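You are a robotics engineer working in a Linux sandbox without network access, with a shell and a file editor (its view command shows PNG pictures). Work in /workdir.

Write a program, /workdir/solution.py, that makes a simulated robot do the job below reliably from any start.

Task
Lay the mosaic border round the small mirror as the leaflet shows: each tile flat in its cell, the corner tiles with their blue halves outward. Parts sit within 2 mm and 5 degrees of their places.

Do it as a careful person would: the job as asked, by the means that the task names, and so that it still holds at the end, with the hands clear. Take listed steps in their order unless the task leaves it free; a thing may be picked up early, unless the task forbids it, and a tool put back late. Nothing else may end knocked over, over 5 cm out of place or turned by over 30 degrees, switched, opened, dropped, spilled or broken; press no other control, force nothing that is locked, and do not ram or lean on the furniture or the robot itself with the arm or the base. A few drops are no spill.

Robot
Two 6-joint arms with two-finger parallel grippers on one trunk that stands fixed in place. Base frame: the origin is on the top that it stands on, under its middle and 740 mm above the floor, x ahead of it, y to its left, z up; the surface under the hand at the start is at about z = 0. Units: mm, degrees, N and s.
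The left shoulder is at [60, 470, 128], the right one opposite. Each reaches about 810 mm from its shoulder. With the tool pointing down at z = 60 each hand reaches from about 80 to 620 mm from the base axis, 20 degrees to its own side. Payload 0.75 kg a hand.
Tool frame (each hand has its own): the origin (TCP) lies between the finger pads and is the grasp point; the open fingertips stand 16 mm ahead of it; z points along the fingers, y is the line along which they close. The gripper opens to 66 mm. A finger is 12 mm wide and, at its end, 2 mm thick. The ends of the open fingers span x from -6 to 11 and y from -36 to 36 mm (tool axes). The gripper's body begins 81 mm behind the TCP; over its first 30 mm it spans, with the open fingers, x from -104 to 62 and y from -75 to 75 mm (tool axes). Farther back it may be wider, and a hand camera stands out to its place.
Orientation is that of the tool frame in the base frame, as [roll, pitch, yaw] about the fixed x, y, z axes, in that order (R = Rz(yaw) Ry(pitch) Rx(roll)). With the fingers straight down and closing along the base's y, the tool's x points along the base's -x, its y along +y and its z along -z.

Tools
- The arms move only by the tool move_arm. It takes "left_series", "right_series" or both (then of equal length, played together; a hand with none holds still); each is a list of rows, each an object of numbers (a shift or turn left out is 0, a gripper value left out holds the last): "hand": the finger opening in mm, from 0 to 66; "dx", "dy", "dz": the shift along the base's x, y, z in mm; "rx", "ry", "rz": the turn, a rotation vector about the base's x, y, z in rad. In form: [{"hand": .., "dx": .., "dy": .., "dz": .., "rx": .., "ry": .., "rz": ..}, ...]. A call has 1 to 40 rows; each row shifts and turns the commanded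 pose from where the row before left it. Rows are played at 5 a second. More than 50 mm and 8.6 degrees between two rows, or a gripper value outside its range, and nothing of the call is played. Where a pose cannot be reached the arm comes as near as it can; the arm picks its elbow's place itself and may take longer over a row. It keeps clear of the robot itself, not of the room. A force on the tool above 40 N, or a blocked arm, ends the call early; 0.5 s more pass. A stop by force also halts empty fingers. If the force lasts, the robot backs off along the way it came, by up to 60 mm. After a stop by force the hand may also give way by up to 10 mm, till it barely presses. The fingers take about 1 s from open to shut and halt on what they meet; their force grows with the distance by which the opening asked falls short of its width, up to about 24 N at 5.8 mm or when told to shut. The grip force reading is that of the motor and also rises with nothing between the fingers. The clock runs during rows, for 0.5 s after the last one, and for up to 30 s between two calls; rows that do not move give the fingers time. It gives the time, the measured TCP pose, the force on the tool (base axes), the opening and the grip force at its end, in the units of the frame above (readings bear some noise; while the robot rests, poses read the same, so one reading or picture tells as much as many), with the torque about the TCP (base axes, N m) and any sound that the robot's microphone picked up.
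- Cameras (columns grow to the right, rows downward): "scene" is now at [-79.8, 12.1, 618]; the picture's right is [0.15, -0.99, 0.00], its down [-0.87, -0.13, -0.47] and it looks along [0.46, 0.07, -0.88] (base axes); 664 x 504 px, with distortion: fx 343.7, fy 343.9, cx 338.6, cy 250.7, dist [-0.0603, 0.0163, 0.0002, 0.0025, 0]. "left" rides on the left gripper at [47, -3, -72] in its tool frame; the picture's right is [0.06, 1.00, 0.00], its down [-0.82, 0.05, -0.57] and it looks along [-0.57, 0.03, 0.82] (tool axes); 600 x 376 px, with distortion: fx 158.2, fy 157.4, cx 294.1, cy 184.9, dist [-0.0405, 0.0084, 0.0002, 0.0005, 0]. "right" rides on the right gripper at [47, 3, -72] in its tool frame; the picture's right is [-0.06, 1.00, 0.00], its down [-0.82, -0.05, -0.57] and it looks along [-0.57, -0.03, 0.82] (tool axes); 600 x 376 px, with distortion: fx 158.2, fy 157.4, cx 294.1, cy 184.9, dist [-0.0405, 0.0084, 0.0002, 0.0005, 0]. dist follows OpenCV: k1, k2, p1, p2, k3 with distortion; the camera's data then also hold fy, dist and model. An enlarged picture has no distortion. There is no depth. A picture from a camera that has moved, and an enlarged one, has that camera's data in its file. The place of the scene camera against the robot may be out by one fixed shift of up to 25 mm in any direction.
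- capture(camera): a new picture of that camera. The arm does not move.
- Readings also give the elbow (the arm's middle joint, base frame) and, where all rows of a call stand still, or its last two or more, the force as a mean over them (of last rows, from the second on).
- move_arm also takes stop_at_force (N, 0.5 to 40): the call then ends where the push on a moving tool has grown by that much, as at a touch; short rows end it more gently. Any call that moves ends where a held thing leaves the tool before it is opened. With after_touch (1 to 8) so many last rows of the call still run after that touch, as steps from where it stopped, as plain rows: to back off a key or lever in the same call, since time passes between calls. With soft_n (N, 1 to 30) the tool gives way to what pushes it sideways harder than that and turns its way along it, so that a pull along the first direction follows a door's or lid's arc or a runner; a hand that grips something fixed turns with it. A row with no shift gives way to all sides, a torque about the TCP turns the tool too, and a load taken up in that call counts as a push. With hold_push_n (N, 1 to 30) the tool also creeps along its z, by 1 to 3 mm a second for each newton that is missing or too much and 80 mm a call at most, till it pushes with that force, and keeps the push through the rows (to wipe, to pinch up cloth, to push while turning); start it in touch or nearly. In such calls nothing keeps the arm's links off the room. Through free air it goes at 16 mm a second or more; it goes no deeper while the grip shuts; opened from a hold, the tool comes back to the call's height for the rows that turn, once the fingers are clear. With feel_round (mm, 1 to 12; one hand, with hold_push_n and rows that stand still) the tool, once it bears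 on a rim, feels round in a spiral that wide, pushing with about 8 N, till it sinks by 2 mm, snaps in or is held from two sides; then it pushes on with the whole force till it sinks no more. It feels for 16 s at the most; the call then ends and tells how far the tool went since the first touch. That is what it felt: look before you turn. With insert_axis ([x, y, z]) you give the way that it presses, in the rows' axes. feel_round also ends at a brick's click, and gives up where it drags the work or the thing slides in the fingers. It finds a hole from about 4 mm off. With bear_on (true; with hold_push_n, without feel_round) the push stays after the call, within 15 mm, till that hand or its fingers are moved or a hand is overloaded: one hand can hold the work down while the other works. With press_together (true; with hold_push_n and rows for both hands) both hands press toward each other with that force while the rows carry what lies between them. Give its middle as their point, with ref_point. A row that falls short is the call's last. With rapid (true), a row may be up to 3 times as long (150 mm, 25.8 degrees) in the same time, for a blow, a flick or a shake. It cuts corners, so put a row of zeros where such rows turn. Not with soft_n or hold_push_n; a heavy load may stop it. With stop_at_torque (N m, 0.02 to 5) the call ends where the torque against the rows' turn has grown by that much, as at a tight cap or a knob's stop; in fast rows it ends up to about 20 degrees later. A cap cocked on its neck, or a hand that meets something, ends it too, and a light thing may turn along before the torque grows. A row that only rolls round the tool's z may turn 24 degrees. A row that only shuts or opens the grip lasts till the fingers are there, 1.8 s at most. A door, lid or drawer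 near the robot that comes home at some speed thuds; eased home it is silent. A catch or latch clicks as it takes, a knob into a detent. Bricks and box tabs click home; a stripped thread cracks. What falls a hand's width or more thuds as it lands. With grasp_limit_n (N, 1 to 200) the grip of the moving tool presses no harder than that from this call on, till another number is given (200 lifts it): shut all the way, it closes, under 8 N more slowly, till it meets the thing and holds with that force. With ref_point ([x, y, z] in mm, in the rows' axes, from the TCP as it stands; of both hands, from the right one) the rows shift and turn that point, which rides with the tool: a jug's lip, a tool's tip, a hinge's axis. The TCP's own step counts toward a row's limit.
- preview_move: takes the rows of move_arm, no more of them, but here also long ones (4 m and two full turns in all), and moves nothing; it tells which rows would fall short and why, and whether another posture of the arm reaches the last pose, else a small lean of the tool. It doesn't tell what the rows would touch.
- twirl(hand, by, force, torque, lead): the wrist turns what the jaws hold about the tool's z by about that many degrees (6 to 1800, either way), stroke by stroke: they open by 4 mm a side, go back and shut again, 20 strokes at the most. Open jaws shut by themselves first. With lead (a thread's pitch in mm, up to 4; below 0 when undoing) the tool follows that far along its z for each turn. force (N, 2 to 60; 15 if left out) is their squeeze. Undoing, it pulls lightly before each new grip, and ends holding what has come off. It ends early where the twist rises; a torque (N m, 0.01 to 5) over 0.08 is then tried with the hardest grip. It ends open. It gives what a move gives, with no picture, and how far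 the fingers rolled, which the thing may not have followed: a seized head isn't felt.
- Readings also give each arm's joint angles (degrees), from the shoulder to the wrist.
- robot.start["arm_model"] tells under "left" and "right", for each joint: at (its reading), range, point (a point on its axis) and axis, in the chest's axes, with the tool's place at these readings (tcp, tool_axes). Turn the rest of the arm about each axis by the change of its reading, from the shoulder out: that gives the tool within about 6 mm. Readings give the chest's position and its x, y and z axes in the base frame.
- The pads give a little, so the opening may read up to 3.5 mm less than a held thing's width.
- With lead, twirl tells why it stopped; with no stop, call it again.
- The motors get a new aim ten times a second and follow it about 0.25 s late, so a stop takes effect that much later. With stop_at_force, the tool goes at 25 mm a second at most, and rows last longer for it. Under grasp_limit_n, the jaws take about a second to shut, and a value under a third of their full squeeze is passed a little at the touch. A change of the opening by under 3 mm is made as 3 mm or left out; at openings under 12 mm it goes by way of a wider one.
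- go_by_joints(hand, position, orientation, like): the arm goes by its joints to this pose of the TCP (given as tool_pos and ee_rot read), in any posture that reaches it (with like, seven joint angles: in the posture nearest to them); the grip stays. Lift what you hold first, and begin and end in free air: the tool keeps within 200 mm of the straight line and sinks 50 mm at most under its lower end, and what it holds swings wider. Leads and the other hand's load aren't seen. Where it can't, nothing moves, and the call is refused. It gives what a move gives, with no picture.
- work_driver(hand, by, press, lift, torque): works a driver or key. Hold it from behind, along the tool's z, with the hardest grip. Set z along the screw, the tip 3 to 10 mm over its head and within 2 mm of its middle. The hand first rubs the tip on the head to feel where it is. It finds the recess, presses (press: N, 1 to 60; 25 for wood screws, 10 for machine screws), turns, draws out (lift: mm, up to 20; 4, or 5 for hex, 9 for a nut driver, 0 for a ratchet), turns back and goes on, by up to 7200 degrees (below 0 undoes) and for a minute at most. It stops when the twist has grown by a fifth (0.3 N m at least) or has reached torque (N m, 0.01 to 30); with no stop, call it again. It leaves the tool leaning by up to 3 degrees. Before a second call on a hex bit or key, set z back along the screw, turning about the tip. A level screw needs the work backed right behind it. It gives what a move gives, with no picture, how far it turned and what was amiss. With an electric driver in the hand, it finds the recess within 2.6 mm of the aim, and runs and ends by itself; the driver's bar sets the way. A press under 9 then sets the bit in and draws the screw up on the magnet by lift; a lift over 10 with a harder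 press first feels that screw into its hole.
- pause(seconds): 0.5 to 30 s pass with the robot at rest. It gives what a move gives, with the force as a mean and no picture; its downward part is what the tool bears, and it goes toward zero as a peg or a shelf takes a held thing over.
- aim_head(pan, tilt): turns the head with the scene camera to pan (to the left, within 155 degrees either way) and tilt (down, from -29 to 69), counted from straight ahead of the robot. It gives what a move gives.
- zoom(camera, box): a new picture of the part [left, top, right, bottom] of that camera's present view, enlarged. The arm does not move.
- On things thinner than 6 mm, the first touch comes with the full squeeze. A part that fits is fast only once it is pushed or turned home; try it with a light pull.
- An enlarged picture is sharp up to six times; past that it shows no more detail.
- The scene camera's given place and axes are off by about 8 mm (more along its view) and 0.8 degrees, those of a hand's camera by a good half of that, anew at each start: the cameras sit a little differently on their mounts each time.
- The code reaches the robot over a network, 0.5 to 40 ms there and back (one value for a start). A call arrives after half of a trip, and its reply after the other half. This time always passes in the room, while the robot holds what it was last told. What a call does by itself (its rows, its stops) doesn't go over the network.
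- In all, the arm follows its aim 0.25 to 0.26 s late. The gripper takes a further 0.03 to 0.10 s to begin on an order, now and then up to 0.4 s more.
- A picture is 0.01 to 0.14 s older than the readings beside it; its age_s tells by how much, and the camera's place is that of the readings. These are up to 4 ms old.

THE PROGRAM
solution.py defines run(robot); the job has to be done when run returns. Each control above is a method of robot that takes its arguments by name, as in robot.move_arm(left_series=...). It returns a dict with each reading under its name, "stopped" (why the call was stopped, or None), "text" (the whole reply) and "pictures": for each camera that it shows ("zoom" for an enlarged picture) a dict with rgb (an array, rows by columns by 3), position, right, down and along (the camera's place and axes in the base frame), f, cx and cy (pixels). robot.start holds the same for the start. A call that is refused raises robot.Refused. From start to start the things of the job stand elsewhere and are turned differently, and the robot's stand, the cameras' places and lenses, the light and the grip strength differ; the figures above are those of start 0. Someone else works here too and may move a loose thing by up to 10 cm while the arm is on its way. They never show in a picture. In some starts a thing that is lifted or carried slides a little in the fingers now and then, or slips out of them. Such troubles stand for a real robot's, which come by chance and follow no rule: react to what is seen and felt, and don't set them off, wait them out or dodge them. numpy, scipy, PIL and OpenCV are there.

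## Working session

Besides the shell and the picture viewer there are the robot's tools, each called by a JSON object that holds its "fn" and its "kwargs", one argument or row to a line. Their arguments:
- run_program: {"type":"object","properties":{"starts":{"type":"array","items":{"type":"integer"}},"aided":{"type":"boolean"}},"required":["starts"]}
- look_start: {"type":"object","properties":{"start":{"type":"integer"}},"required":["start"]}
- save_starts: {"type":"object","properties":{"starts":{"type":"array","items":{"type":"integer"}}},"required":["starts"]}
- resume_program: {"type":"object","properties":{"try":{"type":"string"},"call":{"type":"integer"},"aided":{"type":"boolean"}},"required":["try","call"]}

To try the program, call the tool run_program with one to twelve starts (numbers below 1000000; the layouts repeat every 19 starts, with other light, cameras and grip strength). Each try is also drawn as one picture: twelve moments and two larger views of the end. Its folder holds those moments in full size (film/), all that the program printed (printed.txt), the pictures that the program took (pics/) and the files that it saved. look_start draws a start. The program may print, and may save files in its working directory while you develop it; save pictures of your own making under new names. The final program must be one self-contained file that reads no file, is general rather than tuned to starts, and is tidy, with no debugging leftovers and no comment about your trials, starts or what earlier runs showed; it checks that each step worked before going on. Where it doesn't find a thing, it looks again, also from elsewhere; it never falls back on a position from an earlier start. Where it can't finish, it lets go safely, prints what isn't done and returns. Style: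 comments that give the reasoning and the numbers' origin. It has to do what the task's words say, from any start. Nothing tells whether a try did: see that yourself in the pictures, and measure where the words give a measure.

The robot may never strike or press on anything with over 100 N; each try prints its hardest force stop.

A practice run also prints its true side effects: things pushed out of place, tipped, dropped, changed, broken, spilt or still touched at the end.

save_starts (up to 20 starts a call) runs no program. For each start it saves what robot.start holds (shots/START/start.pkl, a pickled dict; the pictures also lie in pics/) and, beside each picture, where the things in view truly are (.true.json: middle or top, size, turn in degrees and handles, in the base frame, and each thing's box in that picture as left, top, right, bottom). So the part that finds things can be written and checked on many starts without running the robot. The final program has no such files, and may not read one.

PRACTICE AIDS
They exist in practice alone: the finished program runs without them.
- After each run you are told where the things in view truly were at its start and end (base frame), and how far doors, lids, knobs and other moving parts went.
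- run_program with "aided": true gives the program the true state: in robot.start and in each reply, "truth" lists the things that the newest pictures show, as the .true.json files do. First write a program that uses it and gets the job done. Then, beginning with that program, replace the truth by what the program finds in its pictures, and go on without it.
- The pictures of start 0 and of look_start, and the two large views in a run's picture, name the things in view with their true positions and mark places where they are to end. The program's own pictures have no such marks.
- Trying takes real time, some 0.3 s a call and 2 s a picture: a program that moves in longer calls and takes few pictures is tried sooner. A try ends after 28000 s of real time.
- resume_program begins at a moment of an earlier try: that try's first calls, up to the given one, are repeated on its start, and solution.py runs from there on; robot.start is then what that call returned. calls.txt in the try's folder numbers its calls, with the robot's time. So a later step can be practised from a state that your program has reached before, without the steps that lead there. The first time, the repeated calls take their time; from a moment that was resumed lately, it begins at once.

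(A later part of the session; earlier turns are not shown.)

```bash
            q = arm.step(tile[:3, 3], [3, 4, 5], [0, 1, 5], off)
            arm.follow([q if 1.2 < height < 5 else q + arm.lowered(height - 3) - arm.q])
        return steps > 0

    def insert(self, kind, home):
        """From just over its cell, lower the held tile into it. True if it went in."""
        arm = self.working
        for _ in range(3):
            self.see_both(kind, NEAR, (1.5, 0.8), (1, 1, 0.4, 0.15, 0.15, 0.4))
            log("   low", self.dbg_error(home)) #dbg
            if not self.align(home):
                break
        depth = (self.carried() - self.board @ home)[2, 3] + 0.5
        arm.follow([arm.lowered(depth * share) for share in (0.3, 0.6, 0.85, 1)], touch=True)
        self.see_both(kind, NEAR, (1.5, 0.8), (1, 1, 0.8, 0.25, 0.25, 0.4))
        foot = CORNERS[CORNERS[:, 2] < 0]
        off = apply(inv(self.board @ home) @ self.carried(), foot)
        log("   down", self.dbg_error(home), "out %.2f top %.2f" % ((abs(off) - TILE)[:, :2].max(), off[:, 2].max() + TILE[2]), "push", arm.push) #dbg
        return (abs(off) - TILE)[:, :2].max() < PLAY + 0.1 and off[:, 2].max() + TILE[2] < 3.5

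    def lay(self, tile):
        """Lay the held tile in a cell for its kind, and see that it is seated."""
        arm = self.working
        ways = self.layings(arm, tile.kind, inv(self.held))
        if not ways:
            return self.set_down(tile)
        _, cell, count = ways[0]
        home = seat(cell) @ quarter(count)
        log("  lay", cell, count) #dbg

        def tool_for(height):
            return self.board @ pose(Z * (RIB + height)) @ home @ inv(self.held)

        # With the hand 18 mm past the cell, the camera sees the cell's floor and much of the board.
        past = tool_for(19) @ pose(X * -18)
        arm.travel(past if arm.room(arm.solve(past)) > 0 else tool_for(19), CARRY)
        view = self.see_both(tile.kind, MIDDLE, (6, 3, 1.5, 0.8), (4, 4, 2, 0.4, 0.4, 2))
        if cell_state(view, self.board, cell, self.laid_poses() + [self.carried()]) == "filled":
            raise Trouble("something lies in the cell")
        for attempt in range(9):
            # The wrist's small steps tilt the tile little by little, and it may slide: so level it now and then.
            if attempt % 3 == 0 or tilt_of(inv(self.board) @ self.carried()) > 2:
                if attempt:
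                    arm.travel(pose(Z * 14) @ arm.here())
                arm.settle(tool_for(14), 1.1)
                arm.travel(tool_for(3.5))
            else:
                arm.follow([arm.lowered(-5)])
            if self.insert(tile.kind, home):
                break
        else:
            raise Trouble("the tile won't go into its cell")
        self.let_go(GAPE - 4)
        self.loose.remove(tile)
        self.laid[cell] = home
        self.verify(arm, cell)

    def dbg_error(self, home): #dbg
        frame = inv(self.board) @ self.carried() #dbg
        return np.r_[frame[:3, 3] - home[:3, 3], np.degrees(rotvec(frame[:3, :3] @ home[:3, :3].T))] #dbg
 #dbg
    def verify(self, arm, cell):
        """A tile that isn't seated counts as loose again, to be taken up and laid anew."""
        frame, seated = self.check_cell(arm, cell)
        log("   LAID" if seated else "   PERCHED", cell, self.robot.near(frame)) #dbg
        if not seated:
            del self.laid[cell]
            self.loose.append(Loose(KIND[cell], frame, 3))

    def review(self):
        """Look over the whole border once more, and closely at any tile that is in doubt."""
        doubted = set(self.laid)
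        for arm in self.arms[::-1] if self.working is self.arms[1] else self.arms:
            view = self.find_board(arm)
            doubted -= {cell for cell in doubted if self.lie_of(view, cell)[1]}
        for cell in sorted(doubted, key=lambda cell: (self.board @ seat(cell))[1, 3] * -self.working.side):
            place = (self.board @ seat(cell))[:3, 3]
            self.verify(min(self.arms, key=lambda arm: np.linalg.norm(place - arm.shoulder)), cell)

    def recover(self, tile):
        """After a mishap: rise, put down what is still held, and look at everything anew if things may have changed."""
        arm, handled = self.working, self.held is not None
        arm.aim = arm.fk(arm.q - arm.band(arm.q)[0] / 2) if arm.aim is None else arm.aim
        arm.travel(raised(arm.here(), CARRY + 10))
        arm.anchor(arm.q - arm.band(arm.q)[0])
        if self.holding():
            self.find_board(arm)
            self.set_down(tile)
        self.held = None
        if handled or tile is None:
            arm.grip(66)
            self.survey()
        elif tile in self.loose and len(self.failures(tile)) >= (2 if tile.votes > 0.7 else 1):
            self.loose.remove(tile)

    def next_tile(self, kind):
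        """Tiles that lie on the board are in the way and go first; doubtful and troublesome ones go last."""
        for _ in range(2):
            tiles = [tile for tile in self.loose if tile.kind == kind]
            if tiles:
                return min(tiles, key=lambda tile: 2 * len(self.failures(tile)) + 7 * (tile.votes <= 0.7)
                           - 5 * (self.over_rim(tile.frame[:3, 3]) < 0) + (tile.frame[1, 3] * self.working.side < 0))
            self.survey()
        raise Trouble(f"no {kind} tile is to be seen")

    def work(self):
        for arm in self.arms:
            arm.anchor(arm.solve(self.parking(arm)))
        for attempt in range(3):
            try:
                self.prepare()
                self.survey()
                break
            except Trouble as trouble:
                log("TROUBLE", trouble) #dbg
                if attempt == 2:
                    raise
        tile, mishap, most, idle = None, False, 0, 0
        while idle < 16:
            idle = 0 if len(self.laid) > most else idle + 1
            most = max(most, len(self.laid))
            try:
                if mishap:
                    self.recover(tile)
                tile, mishap = None, False
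                kind = next((kind for kind in ORDER if self.open_cells(kind)), None)
                if kind is None:
                    self.review()
                    if len(self.laid) == len(RING):
                        return
                    continue
                tile = self.next_tile(kind)
                log(kind, tile.frame[:3, 3], "call", len(self.robot.log)) #dbg
                (self.lay if self.pick(tile) else self.set_down)(tile)
            except Trouble as trouble:
                log("TROUBLE", trouble, "call", len(self.robot.log)) #dbg
                mishap = True
        raise Trouble("no headway")


def run(robot):
    job = Job(robot)
    try:
        job.work()
    except (Trouble, robot.Refused) as trouble:
        print("Stopped:", trouble)
    job.use(None)
    missing = [f"{len(job.open_cells(kind))} {kind}" for kind in ORDER if job.open_cells(kind)]
    print("Tiles not laid: " + ", ".join(missing) if missing else "The border is laid.")
EOF
cat >> src/e_board.py <<'EOF'


def cell_state(view, board, cell, tiles):
    """Whether a cell shows its wooden floor ("empty") or a tile's colour ("filled"); None if it can't be seen."""
    home = board @ seat(cell)
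    spots = apply(home, [(x, y, -TILE[2]) for x in range(-10, 11, 4) for y in range(-10, 11, 4)])
    others = [frame for frame in tiles if np.linalg.norm((frame - home)[:3, 3]) > 3]
    points = apply(inv(view.camera), spots)
    points = points[view.shows(points) & ~hidden(view.camera[:3, 3], spots, others)]
    if len(points) < 9:
        return None
    rgb = view.sample(view.pixels(points)[None])[0]
    wood = (rgb[:, 0] > 1.1 * rgb[:, 1]) & (rgb[:, 1] > 1.1 * rgb[:, 2]) & ~colour_masks(rgb)["yellow"]
    log("   cell", cell, len(points), "wood %.2f" % wood.mean()) if len(tiles) > len(others) - 0 and wood.mean() > 0.1 or len(tiles) == len(others) and wood.mean() < 0.95 else None #dbg
    return "empty" if wood.mean() > 0.75 else "filled" if wood.mean() < 0.4 else None
EOF
python3 - <<'EOF'
s=open('/workdir/src/f_calib.py').read()
s=s.replace('''def balance_for(views):''','''# How far a hand camera may sit from its given place (mm, rad), and the opening from its reading (mm).
MOUNT_DOUBT = np.array([5, 5, 5, 0.009, 0.009, 0.009, 0.7])


def balance_for(views):''')
s=s.replace("[5] * 3, [0.5 * degree] * 3, 0.7]","MOUNT_DOUBT]")
open('/workdir/src/f_calib.py','w').write(s)
s=open('/workdir/src/g_job.py').read()
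s=s.replace("        arm.aim = arm.fk(arm.q - arm.band(arm.q)[0] / 2) if arm.aim is None else arm.aim\n","")
open('/workdir/src/g_job.py','w').write(s)
s=open('/workdir/src/b_arm.py').read()
s=s.replace("        q0 = self.q #dbg\n","        q0 = self.q\n")
open('/workdir/src/b_arm.py','w').write(s)
EOF
cat > src/x_log.py <<'EOF'


import pickle, traceback
np.set_printoptions(precision=2,suppress=True,linewidth=200)
_dbg=open('dbg.txt','w')
def log(*a): print(*a,file=_dbg,flush=True)
class Spy:
    """dev only: records every call"""
    def __init__(s,robot):
        s._r=robot; s.start=robot.start; s.Refused=robot.Refused; s.log=[]; s.truth={}
        s._rec('start',{},robot.start)
        s.log[0]['cams']={k:{a:b for a,b in p.items() if a!='rgb'} for k,p in robot.start['pictures'].items()}
    def _rec(s,name,kw,r):
        d={a:b for a,b in r.items() if a not in('text','pictures')}
        d['tag']=name; d['kw']=kw; d['n']=len(s.log); s.log.append(d)
        if name=='zoom': d['hand']=kw['camera']; d['box']=kw['box']; d['kind']=''
        if r.get('truth'): s.truth=r['truth']
        if r.get('stopped') or 'out of reach' in r['text'] or 'leant' in r['text'] or 'short' in r['text'] or 'thud' in r['text']: log('ROBOT SAYS',d['n'],r.get('stopped'),'|',r['text'][-200:].replace('\n',' / ') if not r.get('stopped') else '')
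    def __getattr__(s,name):
        def f(**kw):
            r=getattr(s._r,name)(**kw); s._rec(name,kw,r); return r
        return f
    def near(s,frame):
        T=[t for t in s.truth if 'tile' in t['name']]
        if not T: return ''
        t=min(T,key=lambda t:np.linalg.norm(np.array(t['centre'][:2])-frame[:2,3])); return 'TRUE %s d %.0f tilt %s z %s'%(t['name'].split()[0],np.linalg.norm(np.array(t['centre'][:2])-frame[:2,3]),t['tilt'],t['foot_top_z'])
    def mark(s,**k): s.log[-1].update(k)
    def save(s): pickle.dump(s.log,open('log.pkl','wb'))
_run=run
def run(robot):
    robot=Spy(robot)
    try: _run(robot)
    except Exception: log(traceback.format_exc()); raise
    finally: robot.save()
EOF
sed -i 's/^from dat import \*/from dat import *\nlog=print/' lib.py; ./build.sh
cat > t13.py <<'EOF'
from lib import *
import sys,re
from t9 import setup
run=sys.argv[1]
rb,arms=setup(run)
sc=Scene.__new__(Scene);sc.laid={};sc.loose=[]
C=[d for d in rb.L if 'cal' in d][0]
S=[(arms[s[0]],*s[1:]) for s in C['sightings']]
sc.board=arms['left'].tool(S[0][1])@arms['left'].mount@S[0][2]
V=[d for d in rb.Z if d['n']>C['n'] and d['box']==WIDE][:6]
G=[]
for d in V: G+=sc.glimpses(view(d,arms[d['hand']]))
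sc.list_tiles(G)
T=[t for d in V for t in d.get('truth',[]) if 'tile' in t['name']]
for t in sorted(sc.loose,key=lambda t:t.kind):
    n=min(T,key=lambda x:np.linalg.norm(np.array(x['centre'][:2])-t.frame[:2,3]))
    print(t.kind,t.frame[:2,3].round(),'%.1f'%t.votes,n['name'],n['centre'],n['tilt'])
EOF
python3 t13.py 009_start0; python3 t13.py 009_start3
```

```text
1435 solution.py
blue [ 439. -156.] 3.0 blue mosaic tile [441.0, -157.0, 16.0] 0
blue [ 262. -212.] 2.0 teal mosaic tile [206.0, -204.0, 12.0] 26
blue [333. 229.] 3.0 blue mosaic tile [335.0, 229.0, 16.0] 0
blue [214. 285.] 2.0 blue mosaic tile [216.0, 283.0, 16.0] 0
corner [ 403. -212.] 3.0 two-colour corner tile [405.0, -213.0, 16.0] 0
corner [446. -57.] 1.8 two-colour corner tile [447.0, -58.0, 16.0] 0
corner [386. 336.] 0.7 two-colour corner tile [388.0, 337.0, 14.0] 29
corner [208. 335.] 0.7 two-colour corner tile [210.0, 333.0, 13.0] 44
teal [ 308. -290.] 2.5 teal mosaic tile [311.0, -291.0, 16.0] 0
teal [334. 165.] 4.0 teal mosaic tile [335.0, 163.0, 16.0] 0
teal [ 203. -202.] 2.0 teal mosaic tile [206.0, -204.0, 12.0] 26
teal [420. 227.] 3.0 teal mosaic tile [422.0, 227.0, 16.0] 0
white [ 425. -302.] 2.0 two-colour corner tile [405.0, -213.0, 16.0] 0
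white [425. 145.] 3.0 white mosaic tile [427.0, 146.0, 16.0] 0
yellow [ 383. -158.] 3.0 yellow mosaic tile [384.0, -159.0, 16.0] 0
yellow [ 263. -127.] 3.0 yellow mosaic tile [265.0, -129.0, 16.0] 0
yellow [232. 218.] 2.0 yellow mosaic tile [235.0, 216.0, 16.0] 0
yellow [128. -98.] 0.9 teal mosaic tile [206.0, -204.0, 12.0] 26
blue [ 345. -234.] 3.0 teal mosaic tile [405.0, -229.0, 16.0] 0
blue [430. -70.] 1.0 blue mosaic tile [423.0, -73.0, 16.0] 0
blue [342. 281.] 3.0 blue mosaic tile [335.0, 279.0, 16.0] 0
blue [319. 361.] 2.0 blue mosaic tile [312.0, 359.0, 16.0] 0
corner [ 341. -161.] 3.0 two-colour corner tile [335.0, -163.0, 16.0] 0
corner [ 412. -160.] 3.0 two-colour corner tile [405.0, -163.0, 16.0] 0
corner [387. 371.] 1.0 two-colour corner tile [381.0, 369.0, 16.0] 0
corner [215. 362.] 1.4 two-colour corner tile [209.0, 364.0, 13.0] 31
teal [ 412. -227.] 3.0 teal mosaic tile [405.0, -229.0, 16.0] 0
teal [ 212. -242.] 2.0 teal mosaic tile [204.0, -245.0, 11.0] 23
teal [420. 204.] 3.0 teal mosaic tile [412.0, 202.0, 16.0] 0
teal [147.  96.] 0.5 teal mosaic tile [138.0, 93.0, 6.0] 0
white [ 285. -214.] 2.0 two-colour corner tile [335.0, -163.0, 16.0] 0
white [458. 266.] 1.0 white mosaic tile [450.0, 264.0, 16.0] 0
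yellow [214. -28.] 3.0 yellow mosaic tile [210.0, -30.0, 13.0] 37
yellow [335. 225.] 2.4 yellow mosaic tile [327.0, 224.0, 16.0] 0
yellow [226. 287.] 2.0 yellow mosaic tile [218.0, 286.0, 16.0] 0
yellow [218.  67.] 3.1 yellow mosaic tile [211.0, 67.0, 14.0] 33
```

```bash
cd /workdir; wc -l src/*.py solution.py
```

```text
    73 src/a_geo.py
   219 src/b_arm.py
    91 src/c_view.py
   175 src/d_tile.py
   136 src/e_board.py
    76 src/f_calib.py
   631 src/g_job.py
    34 src/x_log.py
  1435 solution.py
  2870 total
```

```bash
cd /workdir; cat src/a_geo.py src/b_arm.py src/c_view.py
```

```text
from itertools import product

import cv2
import numpy as np
from scipy.ndimage import gaussian_filter1d, maximum_filter1d
from scipy.optimize import least_squares
from scipy.spatial.transform import Rotation

X, Y, Z = np.eye(3)


def rot(vector):
    """Rotation matrix of a rotation vector in radians."""
    return cv2.Rodrigues(np.asarray(vector, float))[0]


def rotvec(matrix):
    return Rotation.from_matrix(matrix[:3, :3]).as_rotvec()


def pose(place=(0, 0, 0), turn=np.eye(3)):
    frame = np.eye(4)
    frame[:3, :3], frame[:3, 3] = turn, place
    return frame


def flat(x, y, z, yaw=0.0):
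    """A level frame, turned by yaw degrees."""
    return pose((x, y, z), rot(Z * np.radians(yaw)))


def nudge(step):
    """The frame of a small shift (mm) and turn (rad)."""
    return pose(step[:3], rot(step[3:6]))


def raised(frame, z):
    """The same frame, lifted to z if it is lower."""
    return pose(Z * max(z - frame[2, 3], 0)) @ frame


def inv(frame):
    return pose(-frame[:3, :3].T @ frame[:3, 3], frame[:3, :3].T)


def apply(frame, points):
    return np.asarray(points, float) @ frame[:3, :3].T + frame[:3, 3]


def gap(a, b):
    """Shift and turn that lead from frame a to frame b, in a's axes."""
    between = inv(a) @ b
    return np.r_[between[:3, 3], rotvec(between)]


def unit(vectors):
    return vectors / np.maximum(np.linalg.norm(vectors, axis=-1, keepdims=True), 1e-9)


def yaw_of(frame):
    return np.degrees(np.arctan2(frame[1, 0] - frame[0, 1], frame[0, 0] + frame[1, 1]))


def tilt_of(frame):
    return np.degrees(np.arccos(np.clip(abs(frame[2, 2]), 0, 1)))


def wrap(angle, period=360.0):
    return (angle + period / 2) % period - period / 2


# The tool pointing straight down, fingers closing along y, hand camera on the -x side.
DOWN = pose(turn=np.diag([-1.0, 1.0, -1.0]))


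class Trouble(Exception):
    """A step has failed in a way that the caller may try again."""


BODY = np.array([(x, y, -81) for x, y in ((-104, -40), (-104, 40), (-50, -65), (-50, 65), (62, -50), (62, 50), (0, -70), (0, 70), (62, 0), (-104, 0))])


class Arm:
    """One arm, steered in joint angles (degrees) so that each joint's friction can be allowed for."""

    JOINTS = [0, 1, 3, 4, 5, 6]  # the third of the seven readings is a joint that this arm lacks

    def __init__(self, robot, name):
        self.robot, self.name = robot, name
        self.side = 1 if name == "left" else -1
        model, chest = robot.start["arm_model"][name], np.array(robot.start["chest position"])
        self.at = np.array(model["at"])[self.JOINTS]
        self.points = np.array(model["point"])[self.JOINTS] + chest
        self.axes = unit(np.array(model["axis"])[self.JOINTS])
        self.home = pose(model["tcp"] + chest, Rotation.from_matrix(np.array(model["tool_axes"]).T).as_matrix())
        self.shoulder = self.points[1]
        self.arm_length = np.linalg.norm(np.diff(self.points[[1, 2, 4]], axis=0), axis=1).sum()
        self.hand_length = np.linalg.norm(self.home[:3, 3] - self.points[4])
        self.aim = None
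        self.read(robot.start)
        picture = robot.start["pictures"][name]
        axes = Rotation.from_matrix(np.array([picture["right"], picture["down"], picture["along"]]).T).as_matrix()
        self.given_mount = self.mount = inv(self.pose) @ pose(picture["position"], axes)
        self.errors, self.balance = np.zeros(8), np.ones(3, np.float32)

    def chain(self, q):
        """Tool pose for these angles, with the joints' axes and a point on each."""
        frame, axes, points = np.eye(4), np.empty((6, 3)), np.empty((6, 3))
        for i, angle in enumerate(np.radians(q - self.at)):
            axes[i], points[i] = frame[:3, :3] @ self.axes[i], apply(frame, self.points[i])
            turn = rot(self.axes[i] * angle)
            frame = frame @ pose(self.points[i] - turn @ self.points[i], turn)
        return frame @ self.home, axes, points

    def fk(self, q):
        return self.chain(q)[0]

    def bent(self, q):
        """How far the joints truly stand from their readings: a fixed part, and a sag of shoulder and elbow."""
        upper, fore = np.radians([q[1], q[1] + q[2]])
        sag = [0, (np.sin(upper) + np.sin(fore)) / 2 - 0.8, np.sin(fore) - 0.9, 0, 0, 0]
        return self.errors[:6] + sag * self.errors[[6, 6, 7, 7, 7, 7]]

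    def tool(self, q):
        """The true pose of the tool at these readings."""
        return self.fk(q + self.bent(q))

    def jacobian(self, q):
        """Tool pose, and its motion (mm, rad; base axes) for one degree of each joint."""
        frame, axes, points = self.chain(q)
        return frame, np.radians(np.vstack([np.cross(axes, frame[:3, 3] - points).T, axes.T]))

    def ik(self, goal, q=None):
        """Angles at which the motors read this tool pose, near q or else with the elbow up; None if out of reach."""
        out = goal[:3, 3] - self.hand_length * goal[:3, 2] - self.shoulder
        if np.linalg.norm(out) > self.arm_length - 3:
            return None
        fresh = q is None
        if fresh:
            swing = np.degrees(np.arctan2(-self.side * out[1], out[0]))
            q = np.array([swing, 10, 90, 0, 80, swing + self.side * yaw_of(goal @ DOWN)])
        for _ in range(25):
            frame, jac = self.jacobian(q)
            step = np.linalg.solve(jac, np.r_[goal[:3, 3] - frame[:3, 3], rotvec(goal[:3, :3] @ frame[:3, :3].T)])
            q = q + step * min(1.0, 20 / max(abs(step).max(), 1e-9))
            if abs(step).max() < 0.02:
                return np.r_[q[:5], wrap(q[5])] if fresh else q
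        return None

    def solve(self, goal, near=None):
        """Readings at which the tool truly has this pose."""
        q = self.ik(goal, near)
        return None if q is None else q - self.bent(q - self.bent(q))

    def room(self, q):
        """By about how many degrees these readings stay within what the arm may safely do."""
        if q is None:
            return -99.0
        frame, _, points = self.chain(q + self.bent(q))
        body = apply(frame, BODY)
        clear = [45 - self.side * (points[2, 1] - self.shoulder[1]),
                 np.linalg.norm(body[:, :2], axis=1).min() - 50,
                 np.linalg.norm(body[:, :2] - self.shoulder[:2], axis=1).min() - 70,
                 (490 + 0.68 * body[:, 2] - body[:, 0]).min(),
                 body[:, 2].min() - 45]
        return min(q[2] - 26, 120 - q[4], q[4] - 20, 169 - abs(q[5]), 60 - abs(q[3]), min(clear) / 4)

    def read(self, reply):
        name = self.name
        self.pose = pose(reply[name + "_tool_pos"],
                         Rotation.from_euler("xyz", reply[name + "_ee_rot"], degrees=True).as_matrix())
        # The joints are read to 0.1 degree, which is 0.8 mm at the tool; the pose tells them more finely.
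        rough = np.array(reply[name + "_joint angles"], float)[self.JOINTS]
        fine = self.ik(self.pose, rough)
        self.q = rough if fine is None else fine
        self.opening, self.push = reply[name + "_opening"], reply[name + "_ft_force"][2]

    def here(self):
        return self.tool(self.q)

    def look(self, box):
        return View(self.robot.zoom(camera=self.name, box=box)["pictures"]["zoom"], self)

    def band(self, q):
        """Middle and half width of each joint's dead band (its reading less its aim), from sweeps of single joints.

        The shoulder's grows with the reach, as its load does.
        """
        reach = np.linalg.norm((self.chain(q)[2][4] - self.shoulder)[:2])
        return (np.array([0, 0.003 * reach, 0.35, 0, 0.03, 0]),
                np.array([0.15, 0.25 + 0.002 * reach, 0.3, 0.05, 0.08, 0.1]))

    def anchor(self, q):
        """Go to these angles by an absolute move in free air, after which the commanded pose is known."""
        goal = self.fk(q)
        self.read(self.robot.go_by_joints(
            hand=self.name, position=goal[:3, 3].tolist(), like=np.insert(q, 2, 0).tolist(),
            orientation=Rotation.from_matrix(goal[:3, :3]).as_euler("xyz", degrees=True).tolist()))
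        self.aim = goal

    def follow(self, path, grip=None, touch=False):
        """Play a list of joint angles, leading each joint by its dead band on the side that it moves to.

        With touch the move may end on something, and the lead is then taken off so that it doesn't press.
        """
        aims, before, way = [], self.q, np.zeros(6)
        for q in path:
            way = np.where(abs(q - before) > 0.02, np.sign(q - before), way)
            middle, half = self.band(q)
            aims.append(q - middle + way * half)
            before = q
        if len(path) == 1:
            # A very short step sticks and then jumps; a shake of the shoulder's aim within its band loosens it.
            aims.insert(0, aims[0] - np.eye(6)[1] * 0.5 * (way[1] or 1))
        if touch:
            aims += [aims[-1], aims[-1], aims[-1] - np.eye(6)[1] * half[1]]
        rows = []
        for aim in map(self.fk, aims):
            shift, turn = aim[:3, 3] - self.aim[:3, 3], rotvec(aim[:3, :3] @ self.aim[:3, :3].T)
            parts = int(max(np.linalg.norm(shift) / 49.5, np.linalg.norm(turn) / 0.149)) + 1  # a row's limits
            rows += [dict(zip(("dx", "dy", "dz", "rx", "ry", "rz"), (np.r_[shift, turn] / parts).tolist()))
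                     for _ in range(parts)]
            self.aim = aim
        if grip is not None:
            rows[0]["hand"] = float(grip)
        q0 = self.q
        for first in range(0, len(rows), 40):
            reply = self.robot.move_arm(**{self.name + "_series": rows[first:first + 40]})
            self.read(reply)
            self.robot.mark(hand=self.name, goal=q, q=self.q, q0=q0, free=not touch, rows=len(rows)) #dbg
            if reply["stopped"]:
                break
        if reply["stopped"] or abs(self.q - q).max() > 4:
            # Either way the robot has made the measured pose the commanded one.
            self.aim = self.fk(self.q - self.band(self.q)[0] / 2)
            raise Trouble(reply["stopped"] or "the arm fell short")
        if not touch:
            # The commanded pose drifts. Most of a single miss is chance, so only a share is allowed for.
            self.aim = self.fk(aims[-1] + 0.4 * np.clip(self.q - q, -1, 1))
        # Friction alone reads as up to 6 N.
        if self.push > 15 and self.pose[2, 3] < 75 and self.pose[2, 3] < self.fk(q0)[2, 3] + 5:
            raise Trouble("something is under the hand")

    def grip(self, opening):
        """Open or shut the fingers while the arm stands still."""
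        self.read(self.robot.move_arm(**{self.name + "_series": [{"hand": float(opening)}]}))

    def line(self, start, goal):
        """Joint angles along a straight line of the tool, at most 40 mm and 8 degrees apart."""
        a, b, change = self.fk(start)[:3, 3], self.fk(goal)[:3, 3], goal - start
        swing = abs(change[5] - change[0]) + abs(change[3]) + abs(change[[1, 2, 4]].sum())
        count = int(max(np.linalg.norm(b - a) / 40, swing / 8)) + 1
        path = []
        for share in np.arange(1, count) / count:
            seed = start + share * change
            q = self.ik(pose(a + share * (b - a), self.fk(seed)[:3, :3]), seed)
            path.append(q if self.room(q) > -1 else seed)
        return path + [goal]

    def travel(self, frame, height=None, grip=None):
        """Take the tool to a pose: straight, or with the TCP at least at that height on the way across."""
        goal = self.solve(frame, self.q if height is None else None)
        if self.room(goal) < -3:
            raise Trouble("a place is out of reach")
        path = [self.q]
        for end in (self.q, goal) if height else ():
            lifted = self.solve(raised(self.tool(end), height), end)
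            path += self.line(path[-1], end if lifted is None else lifted)
        path += self.line(path[-1], goal)
        path = [q for before, q in zip(path, path[1:]) if abs(q - before).max() > 0.05] or [goal]
        last = ([self.q] + path)[-2]
        self.follow(path[:-1] + [goal + (last - goal) * 0.3, goal], grip)

    def settle(self, frame, within):
        """Go straight to a pose, and correct by the readings till the tool is within so many mm of it."""
        self.travel(frame)
        for _ in range(4):
            if np.linalg.norm(gap(self.here(), frame) * [1, 1, 1, 40, 40, 40]) < within:
                return
            self.follow([self.solve(frame, self.q)])

    def step(self, point, joints, axes, change):
        """Angles that shift a point of the tool or turn it along the given axes (0 to 5), by the given joints alone."""
        frame, jac = self.jacobian(self.q + self.bent(self.q))
        jac[:3] += np.cross(jac[3:], point - frame[:3, 3], axis=0)
        q = self.q.copy()
        q[joints] += np.linalg.solve(jac[np.ix_(axes, joints)], np.asarray(change)[axes])
        return q

    def lowered(self, depth):
        """Angles that lower the tool by the shoulder alone: with the other joints at rest it strays least."""
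        return self.step(self.here()[:3, 3], [1], [2], Z * -depth)


class View:
    """An enlarged hand-camera picture: a plain pinhole, white-balanced, with the arm's state at that time."""

    def __init__(self, picture, arm):
        self.rgb = np.asarray(picture["rgb"], np.float32) * arm.balance
        self.f, self.middle = picture["f"], np.array([picture["cx"], picture["cy"]]) + PIXEL_ORIGIN
        self.size = np.array(self.rgb.shape[1::-1])
        self.arm, self.q, self.opening = arm, arm.q, arm.opening
        self.camera = arm.tool(arm.q) @ arm.mount

    def pixels(self, points):
        """Pixels of points that are given in the camera's frame."""
        return self.f * points[..., :2] / np.maximum(points[..., 2:], 1e-3) + self.middle

    def sample(self, pixels):
        where = pixels.reshape(-1, pixels.shape[-2], 2).astype(np.float32)
        values = cv2.remap(self.rgb, where, None, cv2.INTER_LINEAR, borderMode=cv2.BORDER_REPLICATE)
        return values.reshape(pixels.shape[:-1] + (3,))

    def shows(self, points, fingers=True):
        """Which points (camera frame) lie in the picture, and not in the two quadrants that the fingers fill."""
        pixels = self.pixels(points)
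        good = ((pixels > 3) & (pixels < self.size - 4)).all(-1) & (points[..., 2] > 20)
        if fingers:
            eye, ray = self.arm.mount[:3, 3], points @ self.arm.mount[:3, :3].T
            level = eye + ray * (TIP[2] - eye[2]) / np.maximum(ray[..., 2:], 1e-3)
            good &= (level[..., 0] > TIP[0] + 1) | ((abs(level[..., 1]) < self.opening / 2 - 1) & (level[..., 0] > -60))
        return good

    def from_above(self, low, high, z, step):
        """The picture laid onto the level plane at z: colours, where they are valid, and their x, y, z."""
        x, y = np.meshgrid(np.arange(low[0], high[0], step), np.arange(low[1], high[1], step))
        places = np.dstack([x, y, np.full_like(x, z)])
        points = apply(inv(self.camera), places)
        return self.sample(self.pixels(points)), self.shows(points), places

    def across(self, frame, points, along, outward, offsets, spread):
        """Colour profiles across model edges (offsets in mm), each a mean over a short piece of the edge."""
        sideways = np.array([-spread, 0, spread])[:, None, None] * along[:, None, None]
        places = points[:, None, None] + sideways + offsets[:, None] * outward[:, None, None]
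        return self.sample(self.pixels(apply(frame, places))).mean(1)


PIXEL_ORIGIN = 0.0
TIP = np.array([8.0, 0.0, 16.0])


def peak(response, offsets):
    """Place and height of each row's highest value, between samples by a parabola."""
    rows, best = np.arange(len(response)), response.argmax(1)
    inner = np.clip(best, 1, response.shape[1] - 2)
    a, b, c = (response[rows, inner + k] for k in (-1, 0, 1))
    part = np.clip(0.5 * (a - c) / np.minimum(a - 2 * b + c, -1e-9), -1, 1)
    return offsets[inner] + part * (offsets[1] - offsets[0]), np.where(best == inner, b, 0)


def hidden(eye, points, boxes):
    """Which points are hidden from the eye by one of the tiles whose poses are given."""
    blocked = np.zeros(len(points), bool)
    for box in boxes:
        start = apply(inv(box), eye)
        ray = apply(inv(box), points) - start
        ray[abs(ray) < 1e-6] = 1e-6
        a, b = (TILE + 0.5 - start) / ray, (-TILE - 0.5 - start) / ray
        enter, leave = np.minimum(a, b).max(1), np.maximum(a, b).min(1)
        blocked |= (enter < leave) & (enter < 1 - 2.5 / np.linalg.norm(ray, axis=1))
    return blocked


def fit_edges(frame, measure, reaches, expected, doubt):
    """Fit a thing's pose in the camera's frame to edges found ever nearer to the model's.

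    measure(frame, reach) gives rows of: model point, edge direction, found point (in the thing's frame), error.
    A found point and the edge's direction span a plane with the camera; the model point should lie in it.
    doubt holds the standard errors (mm, degrees) of the expected pose.
    Returns the pose, its covariance, and the misfits (mm) of the last edges found.
    """
    firmness = 1 / (np.array(doubt) * np.radians([57.3] * 3 + [1] * 3)) ** 2
    for reach in reaches:
        rows = measure(frame, reach)
        points, error = rows[:, :3], rows[:, 9]
        planes = unit(np.cross(apply(frame, rows[:, 6:9]), rows[:, 3:6] @ frame[:3, :3].T))
        for turn in range(1, 7):
            misfit, normal = (apply(frame, points) * planes).sum(1), planes @ frame[:3, :3]
            pull = np.c_[normal, np.cross(points, normal)]
            weight = 1 / (error * (1 + (misfit / np.maximum(2.5 * error, 0.7 * reach / turn ** 1.5)) ** 2)) ** 2
            spread = np.linalg.inv(pull.T @ (pull * weight[:, None]) + np.diag(firmness))
            frame = frame @ nudge(spread @ (firmness * gap(frame, expected) - pull.T @ (weight * misfit)))
    return frame, spread, (apply(frame, points) * planes).sum(1)
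```

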